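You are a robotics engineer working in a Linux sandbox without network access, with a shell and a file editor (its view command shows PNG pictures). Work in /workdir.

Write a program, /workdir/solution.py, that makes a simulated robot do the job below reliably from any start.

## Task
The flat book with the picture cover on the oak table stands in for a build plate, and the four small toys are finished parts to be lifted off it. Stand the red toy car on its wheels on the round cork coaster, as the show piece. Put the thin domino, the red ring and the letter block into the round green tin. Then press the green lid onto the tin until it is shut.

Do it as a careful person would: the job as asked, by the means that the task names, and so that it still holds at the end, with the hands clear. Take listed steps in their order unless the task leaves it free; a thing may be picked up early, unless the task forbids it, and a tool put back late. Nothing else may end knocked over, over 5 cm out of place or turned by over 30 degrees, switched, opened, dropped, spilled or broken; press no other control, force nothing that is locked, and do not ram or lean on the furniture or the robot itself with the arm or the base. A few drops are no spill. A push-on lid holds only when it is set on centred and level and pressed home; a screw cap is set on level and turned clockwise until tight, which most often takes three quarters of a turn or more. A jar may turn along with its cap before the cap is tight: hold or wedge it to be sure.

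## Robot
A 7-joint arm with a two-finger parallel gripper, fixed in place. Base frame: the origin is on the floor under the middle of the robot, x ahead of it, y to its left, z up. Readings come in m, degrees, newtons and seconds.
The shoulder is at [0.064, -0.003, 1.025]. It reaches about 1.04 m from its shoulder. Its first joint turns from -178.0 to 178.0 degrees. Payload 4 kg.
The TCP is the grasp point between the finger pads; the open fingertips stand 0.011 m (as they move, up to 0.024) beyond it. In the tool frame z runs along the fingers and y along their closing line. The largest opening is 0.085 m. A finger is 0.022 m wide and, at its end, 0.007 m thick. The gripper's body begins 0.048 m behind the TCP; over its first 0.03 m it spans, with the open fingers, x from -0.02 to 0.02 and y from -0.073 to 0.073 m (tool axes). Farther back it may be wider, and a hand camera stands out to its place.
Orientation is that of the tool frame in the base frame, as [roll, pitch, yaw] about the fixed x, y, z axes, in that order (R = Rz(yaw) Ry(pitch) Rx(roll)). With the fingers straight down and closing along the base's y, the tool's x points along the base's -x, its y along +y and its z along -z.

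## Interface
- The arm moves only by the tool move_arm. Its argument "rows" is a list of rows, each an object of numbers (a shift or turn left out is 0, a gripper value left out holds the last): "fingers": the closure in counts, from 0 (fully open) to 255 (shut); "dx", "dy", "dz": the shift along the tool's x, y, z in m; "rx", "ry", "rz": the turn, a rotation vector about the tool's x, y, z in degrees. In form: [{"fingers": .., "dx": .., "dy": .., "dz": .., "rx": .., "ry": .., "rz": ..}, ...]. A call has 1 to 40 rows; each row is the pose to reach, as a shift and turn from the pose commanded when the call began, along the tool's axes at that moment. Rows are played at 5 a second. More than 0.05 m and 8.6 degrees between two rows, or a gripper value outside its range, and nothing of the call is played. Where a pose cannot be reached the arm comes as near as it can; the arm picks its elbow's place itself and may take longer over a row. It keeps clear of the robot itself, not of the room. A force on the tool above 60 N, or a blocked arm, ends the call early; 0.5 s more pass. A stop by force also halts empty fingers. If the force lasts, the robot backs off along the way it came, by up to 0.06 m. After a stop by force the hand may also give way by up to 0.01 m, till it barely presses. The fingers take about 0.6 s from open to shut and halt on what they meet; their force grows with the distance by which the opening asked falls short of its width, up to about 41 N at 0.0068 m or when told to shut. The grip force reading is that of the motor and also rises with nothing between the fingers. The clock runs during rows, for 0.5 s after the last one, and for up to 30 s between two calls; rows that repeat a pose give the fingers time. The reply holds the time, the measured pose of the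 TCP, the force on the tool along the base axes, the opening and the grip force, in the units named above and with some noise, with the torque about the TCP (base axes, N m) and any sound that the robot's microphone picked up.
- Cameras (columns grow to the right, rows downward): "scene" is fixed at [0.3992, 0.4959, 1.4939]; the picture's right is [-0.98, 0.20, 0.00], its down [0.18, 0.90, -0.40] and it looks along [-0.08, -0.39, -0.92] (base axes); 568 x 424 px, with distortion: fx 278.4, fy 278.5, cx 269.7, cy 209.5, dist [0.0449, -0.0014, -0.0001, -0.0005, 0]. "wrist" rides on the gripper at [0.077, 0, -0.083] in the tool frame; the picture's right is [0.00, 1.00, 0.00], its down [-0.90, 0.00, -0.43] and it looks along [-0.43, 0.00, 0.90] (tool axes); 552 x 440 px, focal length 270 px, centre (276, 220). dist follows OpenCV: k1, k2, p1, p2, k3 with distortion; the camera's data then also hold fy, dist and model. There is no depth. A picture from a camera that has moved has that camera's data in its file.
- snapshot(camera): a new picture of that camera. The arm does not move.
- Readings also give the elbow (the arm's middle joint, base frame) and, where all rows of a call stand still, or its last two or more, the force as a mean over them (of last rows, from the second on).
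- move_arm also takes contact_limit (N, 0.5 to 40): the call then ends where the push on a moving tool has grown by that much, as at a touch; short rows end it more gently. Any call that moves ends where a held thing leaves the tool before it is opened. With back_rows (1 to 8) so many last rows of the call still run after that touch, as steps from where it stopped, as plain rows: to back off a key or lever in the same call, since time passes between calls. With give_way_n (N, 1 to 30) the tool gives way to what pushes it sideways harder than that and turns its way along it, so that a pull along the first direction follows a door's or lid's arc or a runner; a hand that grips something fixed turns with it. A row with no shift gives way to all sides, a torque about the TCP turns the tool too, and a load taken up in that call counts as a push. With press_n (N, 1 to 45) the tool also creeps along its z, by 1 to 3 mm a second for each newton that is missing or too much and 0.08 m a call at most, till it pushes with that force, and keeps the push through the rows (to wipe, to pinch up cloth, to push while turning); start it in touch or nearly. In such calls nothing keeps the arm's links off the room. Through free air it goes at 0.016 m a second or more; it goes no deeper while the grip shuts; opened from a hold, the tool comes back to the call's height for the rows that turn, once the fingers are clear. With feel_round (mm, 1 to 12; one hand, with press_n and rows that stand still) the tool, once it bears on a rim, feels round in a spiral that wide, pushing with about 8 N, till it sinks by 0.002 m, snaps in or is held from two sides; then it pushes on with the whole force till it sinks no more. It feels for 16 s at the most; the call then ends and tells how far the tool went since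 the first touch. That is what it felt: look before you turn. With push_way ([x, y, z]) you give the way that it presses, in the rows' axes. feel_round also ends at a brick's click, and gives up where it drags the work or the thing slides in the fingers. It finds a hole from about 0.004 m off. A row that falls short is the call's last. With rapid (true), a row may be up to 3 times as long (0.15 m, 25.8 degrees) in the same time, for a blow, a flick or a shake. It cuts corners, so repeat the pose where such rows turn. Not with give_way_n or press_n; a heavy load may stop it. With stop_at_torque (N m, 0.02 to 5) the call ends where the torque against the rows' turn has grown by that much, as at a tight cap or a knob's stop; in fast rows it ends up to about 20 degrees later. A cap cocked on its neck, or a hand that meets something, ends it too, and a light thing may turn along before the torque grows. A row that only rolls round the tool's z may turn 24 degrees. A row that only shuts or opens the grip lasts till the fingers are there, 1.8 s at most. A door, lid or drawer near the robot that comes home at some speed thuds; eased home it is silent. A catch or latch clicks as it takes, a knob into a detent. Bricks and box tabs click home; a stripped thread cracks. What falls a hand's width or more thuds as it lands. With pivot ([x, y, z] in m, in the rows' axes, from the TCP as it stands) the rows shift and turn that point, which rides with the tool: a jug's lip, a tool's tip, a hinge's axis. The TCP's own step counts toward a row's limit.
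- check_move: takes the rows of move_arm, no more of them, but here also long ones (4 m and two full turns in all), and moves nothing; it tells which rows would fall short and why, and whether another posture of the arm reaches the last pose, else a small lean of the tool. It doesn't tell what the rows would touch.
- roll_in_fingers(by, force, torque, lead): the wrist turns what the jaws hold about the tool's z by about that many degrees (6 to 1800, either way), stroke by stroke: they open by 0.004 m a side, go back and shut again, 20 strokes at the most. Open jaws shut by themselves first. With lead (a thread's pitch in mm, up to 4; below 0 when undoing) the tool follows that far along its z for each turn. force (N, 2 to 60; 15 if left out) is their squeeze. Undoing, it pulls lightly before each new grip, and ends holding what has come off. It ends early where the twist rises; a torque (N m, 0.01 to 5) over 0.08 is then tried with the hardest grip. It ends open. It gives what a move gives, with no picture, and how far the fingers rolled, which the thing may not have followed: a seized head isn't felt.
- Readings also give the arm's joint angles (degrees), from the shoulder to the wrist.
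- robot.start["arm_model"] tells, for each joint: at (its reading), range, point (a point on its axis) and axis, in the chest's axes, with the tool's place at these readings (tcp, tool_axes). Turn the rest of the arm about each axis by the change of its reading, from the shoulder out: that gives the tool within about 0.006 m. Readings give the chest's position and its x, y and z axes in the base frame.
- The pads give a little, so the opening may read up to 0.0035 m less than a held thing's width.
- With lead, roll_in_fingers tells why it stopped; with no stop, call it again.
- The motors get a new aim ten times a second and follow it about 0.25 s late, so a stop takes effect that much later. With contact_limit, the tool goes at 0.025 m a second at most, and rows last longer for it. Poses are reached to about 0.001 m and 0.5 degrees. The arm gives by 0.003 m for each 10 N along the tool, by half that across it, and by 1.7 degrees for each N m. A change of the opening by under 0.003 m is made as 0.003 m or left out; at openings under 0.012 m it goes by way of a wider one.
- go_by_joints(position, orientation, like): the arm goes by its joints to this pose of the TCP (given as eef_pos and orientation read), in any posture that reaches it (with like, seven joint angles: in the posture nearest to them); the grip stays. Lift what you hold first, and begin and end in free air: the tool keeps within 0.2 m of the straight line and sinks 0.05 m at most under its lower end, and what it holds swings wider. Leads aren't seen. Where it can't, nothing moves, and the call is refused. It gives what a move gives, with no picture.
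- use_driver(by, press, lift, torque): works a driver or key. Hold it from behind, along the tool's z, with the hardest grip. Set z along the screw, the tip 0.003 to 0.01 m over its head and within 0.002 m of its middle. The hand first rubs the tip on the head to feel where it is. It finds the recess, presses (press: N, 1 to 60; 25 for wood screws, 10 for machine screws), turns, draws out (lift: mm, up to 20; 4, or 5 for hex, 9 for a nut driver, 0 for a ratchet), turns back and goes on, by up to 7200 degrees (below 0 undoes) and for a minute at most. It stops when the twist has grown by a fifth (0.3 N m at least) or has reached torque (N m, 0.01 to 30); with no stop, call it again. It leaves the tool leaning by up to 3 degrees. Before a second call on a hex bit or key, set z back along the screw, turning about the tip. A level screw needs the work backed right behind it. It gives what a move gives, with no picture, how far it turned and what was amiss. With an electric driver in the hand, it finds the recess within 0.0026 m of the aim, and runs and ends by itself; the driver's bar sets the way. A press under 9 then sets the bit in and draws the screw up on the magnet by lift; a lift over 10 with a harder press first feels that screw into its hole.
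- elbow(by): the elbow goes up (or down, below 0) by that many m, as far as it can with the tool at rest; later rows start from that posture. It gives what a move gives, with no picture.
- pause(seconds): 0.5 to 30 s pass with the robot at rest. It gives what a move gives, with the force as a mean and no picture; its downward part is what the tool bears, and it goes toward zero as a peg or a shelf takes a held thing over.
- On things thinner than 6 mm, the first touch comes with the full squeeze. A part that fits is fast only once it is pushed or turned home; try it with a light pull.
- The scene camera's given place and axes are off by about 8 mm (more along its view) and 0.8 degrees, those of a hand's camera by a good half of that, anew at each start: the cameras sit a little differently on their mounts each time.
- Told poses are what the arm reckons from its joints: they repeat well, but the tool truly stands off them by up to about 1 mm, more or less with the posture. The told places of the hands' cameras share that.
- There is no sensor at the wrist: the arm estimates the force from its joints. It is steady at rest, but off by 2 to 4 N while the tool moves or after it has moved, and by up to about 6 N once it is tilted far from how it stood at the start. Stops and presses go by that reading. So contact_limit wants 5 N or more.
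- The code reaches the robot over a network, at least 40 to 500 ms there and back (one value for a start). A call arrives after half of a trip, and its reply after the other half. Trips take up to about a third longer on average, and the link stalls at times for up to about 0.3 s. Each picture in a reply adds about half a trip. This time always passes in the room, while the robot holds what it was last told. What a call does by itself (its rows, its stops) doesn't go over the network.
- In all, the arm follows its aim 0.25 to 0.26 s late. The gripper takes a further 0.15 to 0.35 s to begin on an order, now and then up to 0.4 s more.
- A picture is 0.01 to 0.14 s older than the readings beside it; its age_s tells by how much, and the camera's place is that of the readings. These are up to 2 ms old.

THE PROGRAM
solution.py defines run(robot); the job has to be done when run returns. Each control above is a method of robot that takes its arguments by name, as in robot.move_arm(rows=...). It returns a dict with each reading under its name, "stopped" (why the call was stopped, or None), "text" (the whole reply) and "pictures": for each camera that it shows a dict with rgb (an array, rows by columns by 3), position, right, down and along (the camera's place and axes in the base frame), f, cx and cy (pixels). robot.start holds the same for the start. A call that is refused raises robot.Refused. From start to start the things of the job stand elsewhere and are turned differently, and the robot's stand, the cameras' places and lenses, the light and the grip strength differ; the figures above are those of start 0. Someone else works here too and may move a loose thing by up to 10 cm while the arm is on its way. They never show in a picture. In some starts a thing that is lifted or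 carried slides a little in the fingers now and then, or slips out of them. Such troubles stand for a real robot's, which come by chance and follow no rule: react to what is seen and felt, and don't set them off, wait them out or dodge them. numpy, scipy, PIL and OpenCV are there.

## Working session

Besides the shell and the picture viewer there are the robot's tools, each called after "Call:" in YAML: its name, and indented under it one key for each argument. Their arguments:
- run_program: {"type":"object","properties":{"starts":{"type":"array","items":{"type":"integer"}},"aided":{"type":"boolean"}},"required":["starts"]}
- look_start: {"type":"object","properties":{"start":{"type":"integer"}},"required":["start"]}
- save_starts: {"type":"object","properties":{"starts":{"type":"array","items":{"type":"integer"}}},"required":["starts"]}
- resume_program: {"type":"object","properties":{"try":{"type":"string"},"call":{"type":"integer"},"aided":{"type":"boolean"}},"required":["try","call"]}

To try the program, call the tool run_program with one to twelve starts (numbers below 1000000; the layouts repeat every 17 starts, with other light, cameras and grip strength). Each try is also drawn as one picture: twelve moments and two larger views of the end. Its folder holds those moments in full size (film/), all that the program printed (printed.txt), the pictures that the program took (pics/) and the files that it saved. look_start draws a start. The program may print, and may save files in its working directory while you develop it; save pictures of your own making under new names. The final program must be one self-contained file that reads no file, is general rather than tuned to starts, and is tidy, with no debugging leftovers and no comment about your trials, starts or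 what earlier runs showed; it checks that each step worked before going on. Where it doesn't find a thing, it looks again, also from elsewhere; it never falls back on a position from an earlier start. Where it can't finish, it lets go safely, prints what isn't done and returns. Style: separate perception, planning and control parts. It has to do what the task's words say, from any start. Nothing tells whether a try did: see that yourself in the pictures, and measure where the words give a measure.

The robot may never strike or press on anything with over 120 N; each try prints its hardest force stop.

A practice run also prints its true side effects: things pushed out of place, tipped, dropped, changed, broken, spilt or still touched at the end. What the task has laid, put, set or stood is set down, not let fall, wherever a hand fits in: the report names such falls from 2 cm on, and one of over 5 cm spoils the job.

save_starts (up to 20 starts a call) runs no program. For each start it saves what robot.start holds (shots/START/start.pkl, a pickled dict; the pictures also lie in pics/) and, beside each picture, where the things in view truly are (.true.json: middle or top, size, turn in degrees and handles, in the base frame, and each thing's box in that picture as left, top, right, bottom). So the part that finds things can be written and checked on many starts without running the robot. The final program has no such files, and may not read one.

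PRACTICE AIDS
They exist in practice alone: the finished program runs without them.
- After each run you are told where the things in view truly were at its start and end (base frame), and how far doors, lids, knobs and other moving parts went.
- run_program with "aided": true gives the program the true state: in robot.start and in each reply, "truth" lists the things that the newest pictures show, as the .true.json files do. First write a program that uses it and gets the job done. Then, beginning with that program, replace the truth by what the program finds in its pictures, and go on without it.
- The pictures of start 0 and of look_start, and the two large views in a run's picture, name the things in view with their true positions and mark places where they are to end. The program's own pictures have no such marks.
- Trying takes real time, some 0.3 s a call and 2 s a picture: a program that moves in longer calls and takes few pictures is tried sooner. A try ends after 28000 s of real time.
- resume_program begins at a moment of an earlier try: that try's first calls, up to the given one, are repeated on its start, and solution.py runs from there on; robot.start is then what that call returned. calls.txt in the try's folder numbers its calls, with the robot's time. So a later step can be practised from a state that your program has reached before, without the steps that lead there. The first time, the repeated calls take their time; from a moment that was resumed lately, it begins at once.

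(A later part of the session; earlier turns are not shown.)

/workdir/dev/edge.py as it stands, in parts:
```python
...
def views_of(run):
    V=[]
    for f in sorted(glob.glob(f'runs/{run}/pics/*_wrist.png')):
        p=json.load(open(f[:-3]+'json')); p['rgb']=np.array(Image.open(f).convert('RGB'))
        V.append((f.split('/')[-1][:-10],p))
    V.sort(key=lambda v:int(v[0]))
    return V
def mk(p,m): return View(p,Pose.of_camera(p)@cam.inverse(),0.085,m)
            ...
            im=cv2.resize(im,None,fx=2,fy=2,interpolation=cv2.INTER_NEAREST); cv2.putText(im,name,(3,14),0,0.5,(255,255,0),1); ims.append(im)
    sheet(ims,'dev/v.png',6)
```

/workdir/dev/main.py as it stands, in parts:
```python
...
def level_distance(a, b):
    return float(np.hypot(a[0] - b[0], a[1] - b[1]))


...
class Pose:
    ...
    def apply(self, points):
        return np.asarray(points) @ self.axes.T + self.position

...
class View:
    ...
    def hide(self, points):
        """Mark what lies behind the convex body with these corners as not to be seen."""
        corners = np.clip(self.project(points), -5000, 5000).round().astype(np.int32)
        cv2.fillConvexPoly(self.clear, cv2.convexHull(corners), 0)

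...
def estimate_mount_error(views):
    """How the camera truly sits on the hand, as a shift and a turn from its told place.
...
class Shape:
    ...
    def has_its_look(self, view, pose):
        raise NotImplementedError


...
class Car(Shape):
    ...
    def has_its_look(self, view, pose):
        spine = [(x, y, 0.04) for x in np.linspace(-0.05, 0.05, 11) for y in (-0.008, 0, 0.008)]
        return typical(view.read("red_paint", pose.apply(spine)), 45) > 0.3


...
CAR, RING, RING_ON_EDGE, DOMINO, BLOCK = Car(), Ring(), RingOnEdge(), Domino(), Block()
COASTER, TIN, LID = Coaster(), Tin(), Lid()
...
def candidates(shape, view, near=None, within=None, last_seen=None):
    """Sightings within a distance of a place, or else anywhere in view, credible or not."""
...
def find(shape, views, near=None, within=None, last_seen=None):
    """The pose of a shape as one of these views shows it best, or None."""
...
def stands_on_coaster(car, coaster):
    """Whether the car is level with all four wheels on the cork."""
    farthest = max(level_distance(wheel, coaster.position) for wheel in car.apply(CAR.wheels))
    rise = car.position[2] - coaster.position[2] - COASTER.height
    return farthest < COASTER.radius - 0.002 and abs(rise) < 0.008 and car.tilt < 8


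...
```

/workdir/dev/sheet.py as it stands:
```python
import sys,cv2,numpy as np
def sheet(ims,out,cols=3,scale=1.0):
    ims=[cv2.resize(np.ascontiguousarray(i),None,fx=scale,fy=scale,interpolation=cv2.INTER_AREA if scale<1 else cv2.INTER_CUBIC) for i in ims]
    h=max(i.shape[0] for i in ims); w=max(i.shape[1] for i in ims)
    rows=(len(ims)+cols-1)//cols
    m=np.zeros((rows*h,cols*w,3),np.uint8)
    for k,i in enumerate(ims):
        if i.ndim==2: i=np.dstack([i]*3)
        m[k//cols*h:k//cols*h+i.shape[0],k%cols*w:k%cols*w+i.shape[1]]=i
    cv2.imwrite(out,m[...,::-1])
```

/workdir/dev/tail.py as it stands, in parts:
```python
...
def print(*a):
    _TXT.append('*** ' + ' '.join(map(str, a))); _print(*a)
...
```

Call:
run_program:
  starts: [155]

```text
start 155: the program ran to its end; ended at 357 s after 168 calls; force stops 0; side effects: none; picture: runs/038_start155/film.png
truly, at the start (base frame, m): toy car middle [0.48, 0.225, 0.811], turned 90.0 degrees; coaster middle [0.526, 0.604, 0.763], turned -99.0 degrees; red ring middle [0.575, 0.31, 0.786], turned 90.0 degrees; games tin middle [0.47, -0.155, 0.802], turned -29.0 degrees; letter block middle [0.575, 0.19, 0.792], turned 90.0 degrees; domino middle [0.48, 0.335, 0.779], turned 90.0 degrees; rear axle of the toy car middle [0.48, 0.189, 0.791], turned to -0.0 degrees (shut 0.0, open 360.0); front axle of the toy car middle [0.48, 0.261, 0.791], turned to -0.0 degrees (shut 0.0, open 360.0)
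truly, at the end (base frame, m): toy car middle [0.525, 0.604, 0.802], turned 74.0 degrees; coaster middle [0.526, 0.604, 0.763], turned -99.0 degrees; games tin middle [0.47, -0.155, 0.802], turned -29.0 degrees; book middle [0.53, 0.26, 0.767], turned 90.0 degrees; lid middle [0.47, -0.155, 0.848], turned 65.0 degrees
truly, parts that move: rear axle of the toy car turns from 0 (shut) to 360 (open) degrees: -0 at the start, -0 to 5.4 on the way, 0.2 at the end; front axle of the toy car turns from 0 (shut) to 360 (open) degrees: -0 at the start, -0.5 to 4.7 on the way, -0.5 at the end; remote power key slides from 0 (shut) to 2 (open) mm: -0 at the start, -0 to -0 on the way, -0 at the end; right table drawer slides from 0 (shut) to 330 (open) mm: 0 at the start, 0 to 0 on the way, 0 at the end; left table drawer slides from 0 (shut) to 330 (open) mm: 0 at the start, 0 to 0 on the way, 0 at the end; remote louder key slides from 0 (shut) to 2 (open) mm: -0 at the start, -0 to -0 on the way, -0 at the end; remote channel key slides from 0 (shut) to 2 (open) mm: -0 at the start, -0 to -0 on the way, -0 at the end; remote quieter key slides from 0 (shut) to 2 (open) mm: -0 at the start, -0 to -0 on the way, -0 at the end
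Setback: the thing slipped out of the fingers.
Done: the car stands on the coaster, and the toys are in the shut tin.
```

```bash
cd /workdir && cp solution.py dev/final_v4.py && head -20 runs/038_start155/calls.txt; grep -c go_by runs/038_start155/calls.txt
```

```text
1 8.1 s go_by_joints
2 8.5 s snapshot
3 11.4 s move_arm
4 11.8 s snapshot
5 14.6 s move_arm
6 15.1 s snapshot
7 20.8 s move_arm
8 21.1 s snapshot
9 25.0 s move_arm
10 25.4 s snapshot
11 29.8 s move_arm
12 32.0 s move_arm
13 37.0 s go_by_joints
14 41.0 s move_arm
15 41.4 s snapshot
16 52.7 s move_arm
17 53.0 s snapshot
18 57.0 s move_arm
19 58.2 s move_arm
20 58.6 s snapshot
4
```

Call:
run_program:
  starts: [165,166,167,168,169,170,171,172,173,174,175,176]

```text
start 165: the program ran to its end; ended at 254 s after 142 calls; force stops 0; side effects: none; picture: runs/039_start165/film.png
truly, at the start (base frame, m): toy car middle [0.48, 0.275, 0.811], turned 90.0 degrees; coaster middle [0.433, 0.513, 0.763], turned -41.0 degrees; red ring middle [0.575, 0.36, 0.786], turned 90.0 degrees; games tin middle [0.505, -0.072, 0.802], turned -53.0 degrees; letter block middle [0.575, 0.24, 0.792], turned 90.0 degrees; domino middle [0.48, 0.385, 0.779], turned 90.0 degrees; rear axle of the toy car middle [0.48, 0.239, 0.791], turned to -0.0 degrees (shut 0.0, open 360.0); front axle of the toy car middle [0.48, 0.311, 0.791], turned to -0.0 degrees (shut 0.0, open 360.0)
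truly, at the end (base frame, m): toy car middle [0.434, 0.512, 0.802], turned 99.0 degrees; coaster middle [0.433, 0.513, 0.763], turned -41.0 degrees; games tin middle [0.507, -0.072, 0.802], turned -54.0 degrees; lid middle [0.507, -0.072, 0.848], turned 73.0 degrees; book middle [0.53, 0.31, 0.767], turned 90.0 degrees; teaspoon middle [0.74, -0.09, 0.767], turned 170.0 degrees
truly, parts that move: rear axle of the toy car turns from 0 (shut) to 360 (open) degrees: -0 at the start, -6.8 to 0.4 on the way, -6.8 at the end; front axle of the toy car turns from 0 (shut) to 360 (open) degrees: -0 at the start, -10 to 0.3 on the way, -10 at the end; right table drawer slides from 0 (shut) to 330 (open) mm: 0 at the start, 0 to 0 on the way, 0 at the end; left table drawer slides from 0 (shut) to 330 (open) mm: 0 at the start, 0 to 0 on the way, 0 at the end
Done: the car stands on the coaster, and the toys are in the shut tin.

start 166: the program ran to its end; ended at 329 s after 190 calls; force stops 0; side effects: none; picture: runs/039_start166/film.png
truly, at the start (base frame, m): toy car middle [0.38, 0.225, 0.811], turned 90.0 degrees; coaster middle [0.455, 0.659, 0.763], turned 29.0 degrees; red ring middle [0.475, 0.31, 0.786], turned 90.0 degrees; games tin middle [0.453, 0.018, 0.802], turned 2.0 degrees; letter block middle [0.475, 0.19, 0.792], turned 90.0 degrees; domino middle [0.38, 0.335, 0.779], turned 90.0 degrees; rear axle of the toy car middle [0.38, 0.189, 0.791], turned to -0.0 degrees (shut 0.0, open 360.0); front axle of the toy car middle [0.38, 0.261, 0.791], turned to -0.0 degrees (shut 0.0, open 360.0); book middle [0.43, 0.26, 0.767], turned 90.0 degrees
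truly, at the end (base frame, m): toy car middle [0.455, 0.659, 0.802], turned 79.0 degrees; coaster middle [0.455, 0.659, 0.763], turned 29.0 degrees; games tin middle [0.454, 0.018, 0.802], turned 2.0 degrees; lid middle [0.454, 0.018, 0.848], turned 87.0 degrees; book middle [0.43, 0.26, 0.767], turned 90.0 degrees; teaspoon middle [0.64, -0.14, 0.767], turned 170.0 degrees
truly, parts that move: rear axle of the toy car turns from 0 (shut) to 360 (open) degrees: -0 at the start, -0 to 10.3 on the way, 8 at the end; front axle of the toy car turns from 0 (shut) to 360 (open) degrees: -0 at the start, -0 to 9.6 on the way, 9.1 at the end; kettle lid turns from 0 (shut) to 82 (open) degrees: -0 at the start, -0 to -0 on the way, -0 at the end; remote power key slides from 0 (shut) to 2 (open) mm: -0 at the start, -0 to -0 on the way, -0 at the end; remote louder key slides from 0 (shut) to 2 (open) mm: -0 at the start, -0 to -0 on the way, -0 at the end; remote channel key slides from 0 (shut) to 2 (open) mm: -0 at the start, -0 to -0 on the way, -0 at the end; right table drawer slides from 0 (shut) to 330 (open) mm: 0 at the start, 0 to 0 on the way, 0 at the end; kettle switch turns from 0 (shut) to 14 (open) degrees: 0 at the start, 0 to 0 on the way, 0 at the end
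Done: the car stands on the coaster, and the toys are in the shut tin.

start 167: the program ran to its end; ended at 324 s after 187 calls; force stops 0; side effects: none; picture: runs/039_start167/film.png
truly, at the start (base frame, m): toy car middle [0.48, 0.225, 0.811], turned 90.0 degrees; coaster middle [0.562, 0.661, 0.763], turned -102.0 degrees; red ring middle [0.575, 0.31, 0.786], turned 90.0 degrees; games tin middle [0.471, -0.077, 0.802], turned 20.0 degrees; letter block middle [0.575, 0.19, 0.792], turned 90.0 degrees; domino middle [0.48, 0.335, 0.779], turned 90.0 degrees; front axle of the toy car middle [0.48, 0.261, 0.791], turned to -0.0 degrees (shut 0.0, open 360.0); rear axle of the toy car middle [0.48, 0.189, 0.791], turned to -0.0 degrees (shut 0.0, open 360.0); book middle [0.53, 0.26, 0.767], turned 90.0 degrees
truly, at the end (base frame, m): toy car middle [0.562, 0.66, 0.802], turned 64.0 degrees; coaster middle [0.562, 0.661, 0.763], turned -102.0 degrees; games tin middle [0.471, -0.081, 0.802], turned 21.0 degrees; lid middle [0.471, -0.081, 0.848], turned 75.0 degrees; book middle [0.53, 0.26, 0.767], turned 90.0 degrees
truly, parts that move: front axle of the toy car turns from 0 (shut) to 360 (open) degrees: -0 at the start, -0 to 1.3 on the way, 1.3 at the end; rear axle of the toy car turns from 0 (shut) to 360 (open) degrees: -0 at the start, -2.1 to 1.1 on the way, -2.1 at the end; remote power key slides from 0 (shut) to 2 (open) mm: -0 at the start, -0 to -0 on the way, -0 at the end; remote louder key slides from 0 (shut) to 2 (open) mm: -0 at the start, -0 to -0 on the way, -0 at the end; right table drawer slides from 0 (shut) to 330 (open) mm: 0 at the start, 0 to 0 on the way, 0 at the end; left table drawer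 slides from 0 (shut) to 330 (open) mm: 0 at the start, 0 to 0 on the way, 0 at the end; remote channel key slides from 0 (shut) to 2 (open) mm: -0 at the start, -0 to -0 on the way, -0 at the end; remote quieter key slides from 0 (shut) to 2 (open) mm: -0 at the start, -0 to -0 on the way, -0 at the end
Setback: the thing has shifted in the fingers.
Setback: the thing slipped out of the fingers.
Done: the car stands on the coaster, and the toys are in the shut tin.

start 168: the program ran to its end; ended at 270 s after 144 calls; force stops 0; side effects: none; picture: runs/039_start168/film.png
truly, at the start (base frame, m): toy car middle [0.43, 0.275, 0.811], turned 90.0 degrees; coaster middle [0.499, 0.69, 0.763], turned 121.0 degrees; red ring middle [0.525, 0.36, 0.786], turned 90.0 degrees; games tin middle [0.427, -0.013, 0.802], turned 4.0 degrees; letter block middle [0.525, 0.24, 0.792], turned 90.0 degrees; domino middle [0.43, 0.385, 0.779], turned 90.0 degrees; teaspoon middle [0.69, -0.09, 0.767], turned 170.0 degrees; mug middle [0.7, -0.21, 0.807], turned -120.0 degrees; rear axle of the toy car middle [0.43, 0.239, 0.791], turned to -0.0 degrees (shut 0.0, open 360.0); right table drawer middle [0.51, -0.05, 0.65], slid to 0.0 (shut 0.0, open 0.33); lid middle [0.72, 0.11, 0.777], turned 90.0 degrees
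truly, at the end (base frame, m): toy car middle [0.499, 0.689, 0.802], turned 71.0 degrees; coaster middle [0.499, 0.69, 0.763], turned 121.0 degrees; games tin middle [0.428, -0.013, 0.802], turned 4.0 degrees; lid middle [0.428, -0.013, 0.848], turned 79.0 degrees; book middle [0.48, 0.31, 0.767], turned 90.0 degrees; teaspoon middle [0.69, -0.09, 0.767], turned 170.0 degrees
truly, parts that move: rear axle of the toy car turns from 0 (shut) to 360 (open) degrees: -0 at the start, -0.1 to 2.4 on the way, 2 at the end; right table drawer slides from 0 (shut) to 330 (open) mm: 0 at the start, 0 to 0 on the way, 0 at the end; kettle lid turns from 0 (shut) to 82 (open) degrees: -0 at the start, -0 to -0 on the way, -0 at the end; front axle of the toy car turns from 0 (shut) to 360 (open) degrees: -0 at the start, -0 to 0.3 on the way, -0 at the end; remote power key slides from 0 (shut) to 2 (open) mm: -0 at the start, -0 to -0 on the way, -0 at the end; remote louder key slides from 0 (shut) to 2 (open) mm: -0 at the start, -0 to -0 on the way, -0 at the end; left table drawer slides from 0 (shut) to 330 (open) mm: 0 at the start, 0 to 0 on the way, 0 at the end; remote channel key slides from 0 (shut) to 2 (open) mm: -0 at the start, -0 to -0 on the way, -0 at the end
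Done: the car stands on the coaster, and the toys are in the shut tin.

start 169: the program ran to its end; ended at 324 s after 149 calls; force stops 0; side effects: none; picture: runs/039_start169/film.png
truly, at the start (base frame, m): toy car middle [0.48, 0.275, 0.811], turned 90.0 degrees; coaster middle [0.714, 0.499, 0.763], turned -142.0 degrees; red ring middle [0.575, 0.36, 0.786], turned 90.0 degrees; games tin middle [0.482, -0.152, 0.802], turned -1.0 degrees; letter block middle [0.575, 0.24, 0.792], turned 90.0 degrees; domino middle [0.48, 0.385, 0.779], turned 90.0 degrees; rear axle of the toy car middle [0.48, 0.239, 0.791], turned to -0.0 degrees (shut 0.0, open 360.0); front axle of the toy car middle [0.48, 0.311, 0.791], turned to -0.0 degrees (shut 0.0, open 360.0); book middle [0.53, 0.31, 0.767], turned 90.0 degrees
truly, at the end (base frame, m): toy car middle [0.712, 0.496, 0.802], turned 52.0 degrees; coaster middle [0.714, 0.499, 0.763], turned -142.0 degrees; games tin middle [0.483, -0.152, 0.802], turned -1.0 degrees; book middle [0.53, 0.31, 0.767], turned 90.0 degrees; lid middle [0.483, -0.152, 0.848], turned 61.0 degrees; teaspoon middle [0.74, -0.09, 0.767], turned 170.0 degrees
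truly, parts that move: rear axle of the toy car turns from 0 (shut) to 360 (open) degrees: -0 at the start, -8.9 to 1.1 on the way, -8.9 at the end; front axle of the toy car turns from 0 (shut) to 360 (open) degrees: -0 at the start, -13.6 to -0 on the way, -13.6 at the end; remote power key slides from 0 (shut) to 2 (open) mm: -0 at the start, -0 to -0 on the way, -0 at the end; remote louder key slides from 0 (shut) to 2 (open) mm: -0 at the start, -0 to -0 on the way, -0 at the end; remote quieter key slides from 0 (shut) to 2 (open) mm: -0 at the start, -0 to -0 on the way, -0 at the end; remote channel key slides from 0 (shut) to 2 (open) mm: -0 at the start, -0 to -0 on the way, -0 at the end; right table drawer slides from 0 (shut) to 330 (open) mm: 0 at the start, 0 to 0 on the way, 0 at the end; remote mute key slides from 0 (shut) to 2 (open) mm: -0 at the start, -0 to -0 on the way, -0 at the end
Done: the car stands on the coaster, and the toys are in the shut tin.

start 170: the program ran to its end; ended at 282 s after 147 calls; force stops 0; side effects: none; picture: runs/039_start170/film.png
truly, at the start (base frame, m): toy car middle [0.43, 0.225, 0.811], turned 90.0 degrees; coaster middle [0.432, 0.455, 0.763], turned 23.0 degrees; red ring middle [0.525, 0.31, 0.786], turned 90.0 degrees; games tin middle [0.417, -0.192, 0.802], turned 161.0 degrees; letter block middle [0.525, 0.19, 0.792], turned 90.0 degrees; domino middle [0.43, 0.335, 0.779], turned 90.0 degrees; teaspoon middle [0.69, -0.14, 0.767], turned 170.0 degrees
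truly, at the end (base frame, m): toy car middle [0.432, 0.456, 0.802], turned 96.0 degrees; coaster middle [0.432, 0.455, 0.763], turned 23.0 degrees; games tin middle [0.418, -0.192, 0.802], turned 161.0 degrees; book middle [0.48, 0.26, 0.767], turned 90.0 degrees; lid middle [0.418, -0.192, 0.848], turned 55.0 degrees; teaspoon middle [0.69, -0.14, 0.767], turned 170.0 degrees; rear axle of the toy car middle [0.436, 0.42, 0.782], turned to -2.0 degrees (shut 0.0, open 360.0)
truly, parts that move: rear axle of the toy car turns from 0 (shut) to 360 (open) degrees: -0 at the start, -2 to 0.5 on the way, -2 at the end; front axle of the toy car turns from 0 (shut) to 360 (open) degrees: -0 at the start, -0 to 1.9 on the way, 1.5 at the end; remote power key slides from 0 (shut) to 2 (open) mm: -0 at the start, -0 to -0 on the way, -0 at the end; right table drawer slides from 0 (shut) to 330 (open) mm: 0 at the start, 0 to 0 on the way, 0 at the end; left table drawer slides from 0 (shut) to 330 (open) mm: 0 at the start, 0 to 0 on the way, 0 at the end; kettle switch turns from 0 (shut) to 14 (open) degrees: 0 at the start, 0 to 0 on the way, 0 at the end
Done: the car stands on the coaster, and the toys are in the shut tin.

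start 171: the program ran to its end; ended at 270 s after 143 calls; force stops 0; side effects: none; picture: runs/039_start171/film.png
truly, at the start (base frame, m): toy car middle [0.38, 0.225, 0.811], turned 90.0 degrees; coaster middle [0.463, 0.464, 0.763], turned 130.0 degrees; red ring middle [0.475, 0.31, 0.786], turned 90.0 degrees; games tin middle [0.405, -0.222, 0.802], turned -120.0 degrees; letter block middle [0.475, 0.19, 0.792], turned 90.0 degrees; domino middle [0.38, 0.335, 0.779], turned 90.0 degrees; rear axle of the toy car middle [0.38, 0.189, 0.791], turned to -0.0 degrees (shut 0.0, open 360.0); front axle of the toy car middle [0.38, 0.261, 0.791], turned to -0.0 degrees (shut 0.0, open 360.0); lid middle [0.67, 0.06, 0.777], turned 90.0 degrees; teaspoon middle [0.64, -0.14, 0.767], turned 170.0 degrees; book middle [0.43, 0.26, 0.767], turned 90.0 degrees
truly, at the end (base frame, m): toy car middle [0.463, 0.464, 0.802], turned 94.0 degrees; coaster middle [0.463, 0.464, 0.763], turned 130.0 degrees; games tin middle [0.406, -0.223, 0.802], turned -120.0 degrees; book middle [0.43, 0.26, 0.767], turned 90.0 degrees; teaspoon middle [0.64, -0.14, 0.767], turned 170.0 degrees; rear axle of the toy car middle [0.465, 0.428, 0.782], turned to 0.4 degrees (shut 0.0, open 360.0)
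truly, parts that move: rear axle of the toy car turns from 0 (shut) to 360 (open) degrees: -0 at the start, -0 to 0.7 on the way, 0.4 at the end; front axle of the toy car turns from 0 (shut) to 360 (open) degrees: -0 at the start, -0 to 1.4 on the way, 1.1 at the end; remote power key slides from 0 (shut) to 2 (open) mm: -0 at the start, -0 to -0 on the way, -0 at the end; remote louder key slides from 0 (shut) to 2 (open) mm: -0 at the start, -0 to -0 on the way, -0 at the end; remote channel key slides from 0 (shut) to 2 (open) mm: -0 at the start, -0 to -0 on the way, -0 at the end; kettle switch turns from 0 (shut) to 14 (open) degrees: 0 at the start, 0 to 0 on the way, 0 at the end
Done: the car stands on the coaster, and the toys are in the shut tin.

start 172: the program ran to its end; ended at 288 s after 160 calls; force stops 0; side effects: none; picture: runs/039_start172/film.png
truly, at the start (base frame, m): toy car middle [0.48, 0.225, 0.811], turned 90.0 degrees; coaster middle [0.526, 0.604, 0.763], turned -99.0 degrees; red ring middle [0.575, 0.31, 0.786], turned 90.0 degrees; games tin middle [0.47, -0.155, 0.802], turned -29.0 degrees; letter block middle [0.575, 0.19, 0.792], turned 90.0 degrees; domino middle [0.48, 0.335, 0.779], turned 90.0 degrees; rear axle of the toy car middle [0.48, 0.189, 0.791], turned to -0.0 degrees (shut 0.0, open 360.0); front axle of the toy car middle [0.48, 0.261, 0.791], turned to -0.0 degrees (shut 0.0, open 360.0); book middle [0.53, 0.26, 0.767], turned 90.0 degrees
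truly, at the end (base frame, m): toy car middle [0.525, 0.603, 0.802], turned 74.0 degrees; coaster middle [0.526, 0.604, 0.763], turned -99.0 degrees; games tin middle [0.47, -0.154, 0.802], turned -29.0 degrees; book middle [0.53, 0.26, 0.767], turned 90.0 degrees; lid middle [0.47, -0.154, 0.848], turned 62.0 degrees
truly, parts that move: rear axle of the toy car turns from 0 (shut) to 360 (open) degrees: -0 at the start, -1.5 to 1 on the way, -1.5 at the end; front axle of the toy car turns from 0 (shut) to 360 (open) degrees: -0 at the start, -0 to 1 on the way, 0.2 at the end; remote power key slides from 0 (shut) to 2 (open) mm: -0 at the start, -0 to -0 on the way, -0 at the end; remote louder key slides from 0 (shut) to 2 (open) mm: -0 at the start, -0 to -0 on the way, -0 at the end; right table drawer slides from 0 (shut) to 330 (open) mm: 0 at the start, 0 to 0 on the way, 0 at the end; left table drawer slides from 0 (shut) to 330 (open) mm: 0 at the start, 0 to 0 on the way, 0 at the end; remote channel key slides from 0 (shut) to 2 (open) mm: -0 at the start, -0 to -0 on the way, -0 at the end; remote mute key slides from 0 (shut) to 2 (open) mm: -0 at the start, -0 to -0 on the way, -0 at the end
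Setback: the thing slipped out of the fingers.
Setback: the thing slipped out of the fingers.
Done: the car stands on the coaster, and the toys are in the shut tin.
The lid slipped from the fingers and lies where it fell.

start 173: the program ran to its end; ended at 406 s after 207 calls; force stops 0; side effects: none; picture: runs/039_start173/film.png
truly, at the start (base frame, m): toy car middle [0.43, 0.275, 0.811], turned 90.0 degrees; coaster middle [0.418, 0.52, 0.763], turned 57.0 degrees; red ring middle [0.525, 0.36, 0.786], turned 90.0 degrees; games tin middle [0.423, -0.11, 0.802], turned -8.0 degrees; letter block middle [0.525, 0.24, 0.792], turned 90.0 degrees; domino middle [0.43, 0.385, 0.779], turned 90.0 degrees; mug middle [0.7, -0.21, 0.807], turned -120.0 degrees; teaspoon middle [0.69, -0.09, 0.767], turned 170.0 degrees; mug middle [0.7, -0.37, 0.807], turned -70.0 degrees; right table drawer middle [0.51, -0.05, 0.65], slid to 0.0 (shut 0.0, open 0.33); lid middle [0.72, 0.11, 0.777], turned 90.0 degrees
truly, at the end (base frame, m): toy car middle [0.418, 0.52, 0.802], turned 100.0 degrees; coaster middle [0.418, 0.52, 0.763], turned 57.0 degrees; games tin middle [0.423, -0.11, 0.802], turned -8.0 degrees; lid middle [0.423, -0.11, 0.848], turned 64.0 degrees; book middle [0.48, 0.31, 0.767], turned 90.0 degrees; teaspoon middle [0.69, -0.09, 0.767], turned 170.0 degrees
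truly, parts that move: right table drawer slides from 0 (shut) to 330 (open) mm: 0 at the start, 0 to 0 on the way, 0 at the end; kettle lid turns from 0 (shut) to 82 (open) degrees: -0 at the start, -0 to -0 on the way, -0 at the end; rear axle of the toy car turns from 0 (shut) to 360 (open) degrees: -0 at the start, -51.6 to -0 on the way, -50.2 at the end; front axle of the toy car turns from 0 (shut) to 360 (open) degrees: -0 at the start, -10.2 to 0.4 on the way, -9.1 at the end; remote power key slides from 0 (shut) to 2 (open) mm: -0 at the start, -0 to -0 on the way, -0 at the end; remote louder key slides from 0 (shut) to 2 (open) mm: -0 at the start, -0 to -0 on the way, -0 at the end; remote quieter key slides from 0 (shut) to 2 (open) mm: -0 at the start, -0 to -0 on the way, -0 at the end; remote channel key slides from 0 (shut) to 2 (open) mm: -0 at the start, -0 to -0 on the way, -0 at the end
Setback: the thing slipped out of the fingers.
Setback: the thing slipped out of the fingers.
Done: the car stands on the coaster, and the toys are in the shut tin.

start 174: the program ran to its end; ended at 323 s after 157 calls; force stops 0; side effects: none; picture: runs/039_start174/film.png
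truly, at the start (base frame, m): toy car middle [0.43, 0.175, 0.811], turned 90.0 degrees; coaster middle [0.369, 0.448, 0.763], turned -171.0 degrees; red ring middle [0.525, 0.26, 0.786], turned 90.0 degrees; games tin middle [0.407, -0.068, 0.802], turned 105.0 degrees; letter block middle [0.525, 0.14, 0.792], turned 90.0 degrees; domino middle [0.43, 0.285, 0.779], turned 90.0 degrees; teaspoon middle [0.69, -0.19, 0.767], turned 170.0 degrees; rear axle of the toy car middle [0.43, 0.139, 0.791], turned to -0.0 degrees (shut 0.0, open 360.0); mug middle [0.7, -0.31, 0.807], turned -120.0 degrees; right table drawer middle [0.51, -0.15, 0.65], slid to 0.0 (shut 0.0, open 0.33); lid middle [0.72, 0.01, 0.777], turned 90.0 degrees
truly, at the end (base frame, m): toy car middle [0.37, 0.445, 0.802], turned 100.0 degrees; coaster middle [0.369, 0.448, 0.763], turned -171.0 degrees; games tin middle [0.408, -0.068, 0.802], turned 104.0 degrees; book middle [0.48, 0.21, 0.767], turned 90.0 degrees; lid middle [0.408, -0.068, 0.848], turned 78.0 degrees
truly, parts that move: rear axle of the toy car turns from 0 (shut) to 360 (open) degrees: -0 at the start, -8.8 to 4.6 on the way, -8.8 at the end; right table drawer slides from 0 (shut) to 330 (open) mm: 0 at the start, 0 to 0 on the way, 0 at the end; front axle of the toy car turns from 0 (shut) to 360 (open) degrees: -0 at the start, -9.6 to 3.9 on the way, -9.6 at the end; remote power key slides from 0 (shut) to 2 (open) mm: -0 at the start, -0 to -0 on the way, -0 at the end; remote louder key slides from 0 (shut) to 2 (open) mm: -0 at the start, -0 to -0 on the way, -0 at the end; left table drawer slides from 0 (shut) to 330 (open) mm: 0 at the start, 0 to 0 on the way, 0 at the end
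Setback: the fingers did not catch the domino.
Done: the car stands on the coaster, and the toys are in the shut tin.

start 175: the program ran to its end; ended at 264 s after 144 calls; force stops 0; side effects: none; picture: runs/039_start175/film.png
truly, at the start (base frame, m): toy car middle [0.48, 0.225, 0.811], turned 90.0 degrees; coaster middle [0.72, 0.473, 0.763], turned -113.0 degrees; red ring middle [0.575, 0.31, 0.786], turned 90.0 degrees; games tin middle [0.497, -0.116, 0.802], turned -125.0 degrees; letter block middle [0.575, 0.19, 0.792], turned 90.0 degrees; domino middle [0.48, 0.335, 0.779], turned 90.0 degrees; front axle of the toy car middle [0.48, 0.261, 0.791], turned to -0.0 degrees (shut 0.0, open 360.0); rear axle of the toy car middle [0.48, 0.189, 0.791], turned to -0.0 degrees (shut 0.0, open 360.0); book middle [0.53, 0.26, 0.767], turned 90.0 degrees
truly, at the end (base frame, m): toy car middle [0.718, 0.472, 0.802], turned 51.0 degrees; coaster middle [0.72, 0.473, 0.763], turned -113.0 degrees; games tin middle [0.498, -0.116, 0.802], turned -125.0 degrees; book middle [0.53, 0.26, 0.767], turned 90.0 degrees; lid middle [0.498, -0.116, 0.848], turned 71.0 degrees
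truly, parts that move: front axle of the toy car turns from 0 (shut) to 360 (open) degrees: -0 at the start, -0 to 2.4 on the way, 1.3 at the end; rear axle of the toy car turns from 0 (shut) to 360 (open) degrees: -0 at the start, -0.8 to 0.6 on the way, -0.8 at the end; remote power key slides from 0 (shut) to 2 (open) mm: -0 at the start, -0 to -0 on the way, -0 at the end; remote louder key slides from 0 (shut) to 2 (open) mm: -0 at the start, -0 to -0 on the way, -0 at the end; remote quieter key slides from 0 (shut) to 2 (open) mm: -0 at the start, -0 to -0 on the way, -0 at the end; remote channel key slides from 0 (shut) to 2 (open) mm: -0 at the start, -0 to -0 on the way, -0 at the end; right table drawer slides from 0 (shut) to 330 (open) mm: 0 at the start, 0 to 0 on the way, 0 at the end; left table drawer slides from 0 (shut) to 330 (open) mm: 0 at the start, 0 to 0 on the way, 0 at the end
Done: the car stands on the coaster, and the toys are in the shut tin.

start 176: the program ran to its end; ended at 360 s after 192 calls; force stops 0; side effects: none; picture: runs/039_start176/film.png
truly, at the start (base frame, m): toy car middle [0.38, 0.275, 0.811], turned 90.0 degrees; coaster middle [0.332, 0.639, 0.763], turned -112.0 degrees; red ring middle [0.475, 0.36, 0.786], turned 90.0 degrees; games tin middle [0.362, -0.132, 0.802], turned -102.0 degrees; letter block middle [0.475, 0.24, 0.792], turned 90.0 degrees; domino middle [0.38, 0.385, 0.779], turned 90.0 degrees; teaspoon middle [0.64, -0.09, 0.767], turned 170.0 degrees; rear axle of the toy car middle [0.38, 0.239, 0.791], turned to -0.0 degrees (shut 0.0, open 360.0); lid middle [0.67, 0.11, 0.777], turned 90.0 degrees; mug middle [0.65, -0.21, 0.807], turned -120.0 degrees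; front axle of the toy car middle [0.38, 0.311, 0.791], turned to -0.0 degrees (shut 0.0, open 360.0); book middle [0.43, 0.31, 0.767], turned 90.0 degrees; right table drawer middle [0.46, -0.05, 0.65], slid to 0.0 (shut 0.0, open 0.33)
truly, at the end (base frame, m): toy car middle [0.333, 0.639, 0.802], turned 106.0 degrees; coaster middle [0.332, 0.639, 0.763], turned -112.0 degrees; games tin middle [0.363, -0.134, 0.802], turned -102.0 degrees; book middle [0.43, 0.31, 0.767], turned 90.0 degrees; teaspoon middle [0.64, -0.09, 0.767], turned 170.0 degrees; lid middle [0.363, -0.134, 0.848], turned 56.0 degrees; tumbler middle [0.87, 0.07, 0.806], turned -90.0 degrees
truly, parts that move: rear axle of the toy car turns from 0 (shut) to 360 (open) degrees: -0 at the start, -8.9 to -0 on the way, -8.9 at the end; front axle of the toy car turns from 0 (shut) to 360 (open) degrees: -0 at the start, -1.6 to 1 on the way, 1 at the end; right table drawer slides from 0 (shut) to 330 (open) mm: 0 at the start, 0 to 0 on the way, 0 at the end; kettle lid turns from 0 (shut) to 82 (open) degrees: -0 at the start, -0 to -0 on the way, -0 at the end; kettle switch turns from 0 (shut) to 14 (open) degrees: 0 at the start, 0 to 0 on the way, 0 at the end; remote power key slides from 0 (shut) to 2 (open) mm: -0 at the start, -0 to -0 on the way, -0 at the end; left table drawer slides from 0 (shut) to 330 (open) mm: 0 at the start, 0 to 0 on the way, 0 at the end
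Setback: the thing has shifted in the fingers.
Setback: the thing slipped out of the fingers.
Done: the car stands on the coaster, and the toys are in the shut tin.
```

```bash
cd /workdir && tail -42 runs/039_start172/calls.txt | tr '\n' ';'; echo; tail -32 runs/039_start175/calls.txt | tr '\n' ';'; cat > dev/contact.py <<'E'
from load import *
from edge import views_of
run,a,b=sys.argv[1],int(sys.argv[2]),int(sys.argv[3]) or None; ims=[]
for name,p in views_of(run)[a:b]:
    im=cv2.resize(p['rgb'],None,fx=0.4,fy=0.4,interpolation=cv2.INTER_AREA); cv2.putText(im,name,(4,14),0,0.5,(255,255,0),1); ims.append(im)
sheet(ims,sys.argv[4] if len(sys.argv)>4 else 'dev/v.png',6)
E
python dev/contact.py 039_start172 -12 0; python dev/contact.py 039_start166 7 49 dev/v1.png; ls runs/039_start172/film runs/039_start172/pics | tail -30 | tr '\n' ' '
```

```text
119 219.8 s move_arm;120 221.7 s move_arm;121 221.8 s snapshot;122 223.9 s move_arm;123 225.5 s move_arm;124 226.9 s move_arm;125 231.4 s move_arm;126 231.5 s snapshot;127 233.2 s move_arm;128 235.0 s move_arm;129 238.9 s move_arm;130 240.3 s move_arm;131 242.0 s move_arm;132 243.4 s move_arm;133 246.5 s move_arm;134 246.6 s snapshot;135 248.2 s move_arm;136 248.3 s snapshot;137 251.1 s move_arm;138 251.2 s snapshot;139 252.9 s move_arm;140 253.0 s snapshot;141 254.8 s move_arm;142 257.4 s move_arm;143 259.1 s move_arm;144 259.2 s snapshot;145 261.0 s move_arm;146 262.6 s move_arm;147 264.1 s move_arm;148 268.3 s move_arm;149 268.4 s snapshot;150 269.4 s move_arm;151 270.8 s move_arm;152 273.1 s move_arm;153 274.1 s move_arm;154 275.8 s move_arm;155 277.2 s move_arm;156 277.3 s snapshot;157 282.0 s move_arm;158 282.1 s snapshot;159 283.8 s move_arm;160 287.7 s move_arm;
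113 209.6 s move_arm;114 213.0 s go_by_joints;115 214.6 s move_arm;116 214.7 s snapshot;117 217.5 s move_arm;118 217.8 s snapshot;119 219.6 s move_arm;120 219.7 s snapshot;121 221.6 s move_arm;122 222.6 s move_arm;123 225.2 s move_arm;124 227.2 s move_arm;125 227.3 s snapshot;126 229.0 s move_arm;127 230.6 s move_arm;128 232.2 s move_arm;129 236.0 s move_arm;130 236.1 s snapshot;131 237.2 s move_arm;132 238.8 s move_arm;133 242.9 s move_arm;134 245.5 s move_arm;135 248.1 s move_arm;136 250.1 s move_arm;137 251.5 s move_arm;138 253.1 s move_arm;139 254.3 s move_arm;140 254.4 s snapshot;141 258.8 s move_arm;142 258.9 s snapshot;143 260.9 s move_arm;144 263.7 s move_arm;121_wrist.json 121_wrist.png 127_wrist.json 127_wrist.png 136_wrist.json 136_wrist.png 138_wrist.json 138_wrist.png 140_wrist.json 140_wrist.png 146_wrist.json 146_wrist.png 152_wrist.json 152_wrist.png 161_wrist.json 161_wrist.png 163_wrist.json 163_wrist.png 165_wrist.json 165_wrist.png 167_wrist.json 167_wrist.png 171_wrist.json 171_wrist.png 177_wrist.json 177_wrist.png 185_wrist.json 185_wrist.png 187_wrist.json 187_wrist.png 
```

View /workdir/dev/v.png

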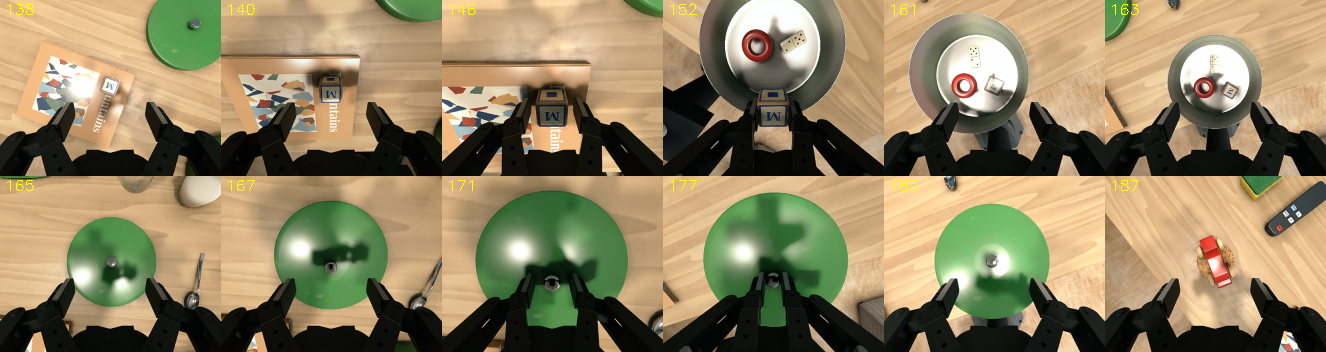

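View /workdir/dev/v1.png

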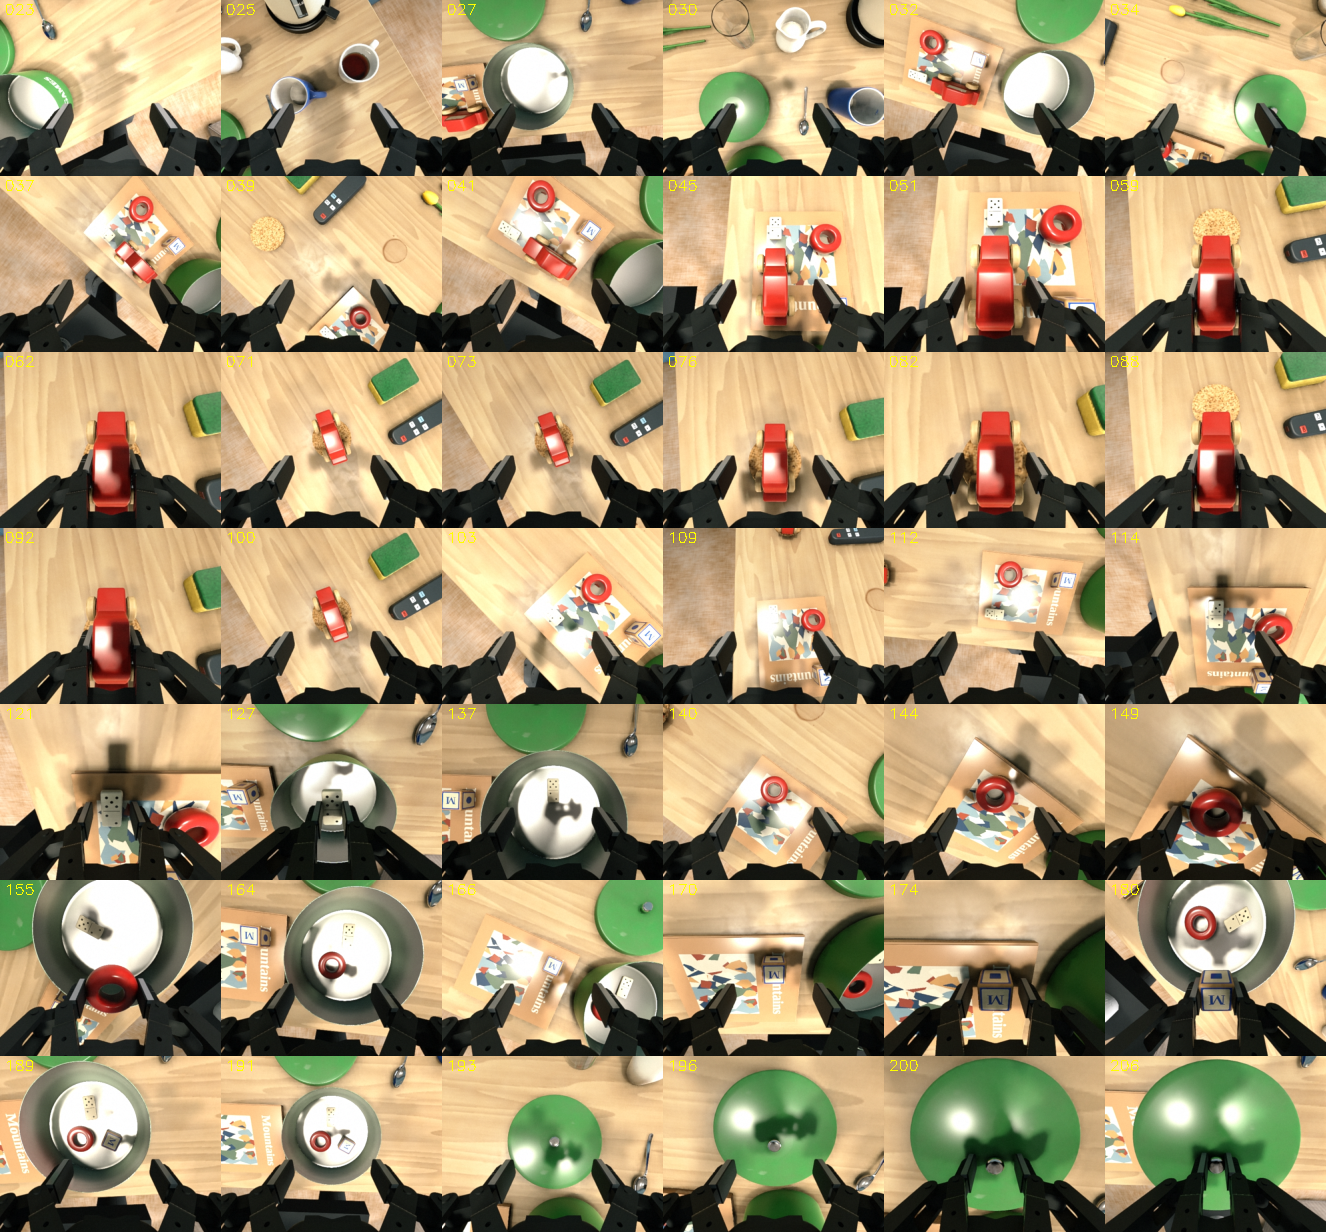

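```bash
cd /workdir && cat > solution.py <<'E'
def run(robot):
    print(robot.start["text"])
E
cat > dev/t32.py <<'E'
from load import *
from edge import views_of,mk
V=views_of('039_start166'); D=dict(V)
m,n=estimate_mount_error([mk(p,np.zeros(6)) for _,p in V[1:7]]); print(m,n)
for name in ('071','073','100',V[-1][0]):
    v=mk(D[name],m); car=find(CAR,[v]); v.hide(car.apply(CAR.envelope)); co=find(COASTER,[v])
    print(name,car.position,round(car.yaw),round(car.tilt,1),co and co.position, co and stands_on_coaster(car,co), co and max(level_distance(w,co.position) for w in car.apply(CAR.wheels)))
for name,p in V[1:4]:
    v=mk(p,m); print(name,[(c.pose.position.round(3),round(c.support,2),round(c.seen,2),COASTER.has_its_look(v,c.pose)) for c in candidates(COASTER,v) if level_distance(c.pose.position,[0.455,0.659])<0.02])
E
python dev/t32.py
```

```text
[ 0.0007  0.0051 -0.0008  0.0041 -0.0114 -0.0015] 302
071 [0.455  0.6654 0.7666] 79 11.6 [0.4537 0.6597 0.76  ] False 0.04794006172467294
073 [0.4546 0.6627 0.7634] 79 0.0 [0.4538 0.6597 0.7599] True 0.046158080136787585
100 [0.4537 0.6596 0.764 ] 79 0.0 [0.4537 0.66   0.76  ] True 0.04394756155591738
220 [0.4539 0.6597 0.7642] 80 0.0 [0.4536 0.6599 0.76  ] True 0.04384610565338484
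003 []
005 []
008 [(array([0.449, 0.658, 0.76 ]), 0.62, np.float64(1.0), True)]
```

Call:
resume_program:
  try: "039_start172"
  call: 152

```text
start 172: the program ran to its end; ended at 273 s after 0 calls; force stops 0; side effects: none; picture: runs/040_start172/film.png
truly, at the start (base frame, m): toy car middle [0.48, 0.225, 0.811], turned 90.0 degrees; coaster middle [0.526, 0.604, 0.763], turned -99.0 degrees; red ring middle [0.575, 0.31, 0.786], turned 90.0 degrees; games tin middle [0.47, -0.155, 0.802], turned -29.0 degrees; letter block middle [0.575, 0.19, 0.792], turned 90.0 degrees; domino middle [0.48, 0.335, 0.779], turned 90.0 degrees; rear axle of the toy car middle [0.48, 0.189, 0.791], turned to -0.0 degrees (shut 0.0, open 360.0); front axle of the toy car middle [0.48, 0.261, 0.791], turned to -0.0 degrees (shut 0.0, open 360.0); book middle [0.53, 0.26, 0.767], turned 90.0 degrees
truly, at the end (base frame, m): toy car middle [0.525, 0.603, 0.802], turned 74.0 degrees; coaster middle [0.526, 0.604, 0.763], turned -99.0 degrees; games tin middle [0.47, -0.154, 0.802], turned -29.0 degrees; lid middle [0.47, -0.154, 0.848], turned 62.0 degrees; right table drawer middle [0.56, -0.1, 0.65], slid to 0.0 (shut 0.0, open 0.33); teaspoon middle [0.74, -0.14, 0.767], turned 170.0 degrees; mug middle [0.75, -0.26, 0.807], turned -120.0 degrees; mug middle [0.75, -0.42, 0.807], turned -70.0 degrees; book middle [0.53, 0.26, 0.767], turned 90.0 degrees
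truly, parts that move: rear axle of the toy car turns from 0 (shut) to 360 (open) degrees: -0 at the start, -1.5 to 1 on the way, -1.5 at the end; front axle of the toy car turns from 0 (shut) to 360 (open) degrees: -0 at the start, -0 to 1 on the way, 0.2 at the end; right table drawer slides from 0 (shut) to 330 (open) mm: 0 at the start, 0 to 0 on the way, 0 at the end; left table drawer slides from 0 (shut) to 330 (open) mm: 0 at the start, 0 to 0 on the way, 0 at the end
clock: 273.1
eef_pos: [0.4692, -0.1583, 0.8901]
orientation: [-177.2, -4.3, -21.0]
force: [-0.5, 0.5, 0.4]
wrist_torque: [-0.04, -0.17, -0.14]
width: 0.0
finger_force: 24.5
joint angles: [-20.3, 25.1, 4.3, 106.1, -7.0, 44.8, 8.1]
elbow: [0.2259, -0.0669, 1.4061]
joints allow a turn about the tool's z of: [240.0, -230.0]
chest position: [0.0, 0.0, 1.0248]
chest axes: [[1.0, 0.0, 0.0], [0.0, 1.0, 0.0], [0.0, 0.0, 1.0]]
heard: snap
stopped in row 9: the held thing left the tool; the commanded pose is now the measured one
```

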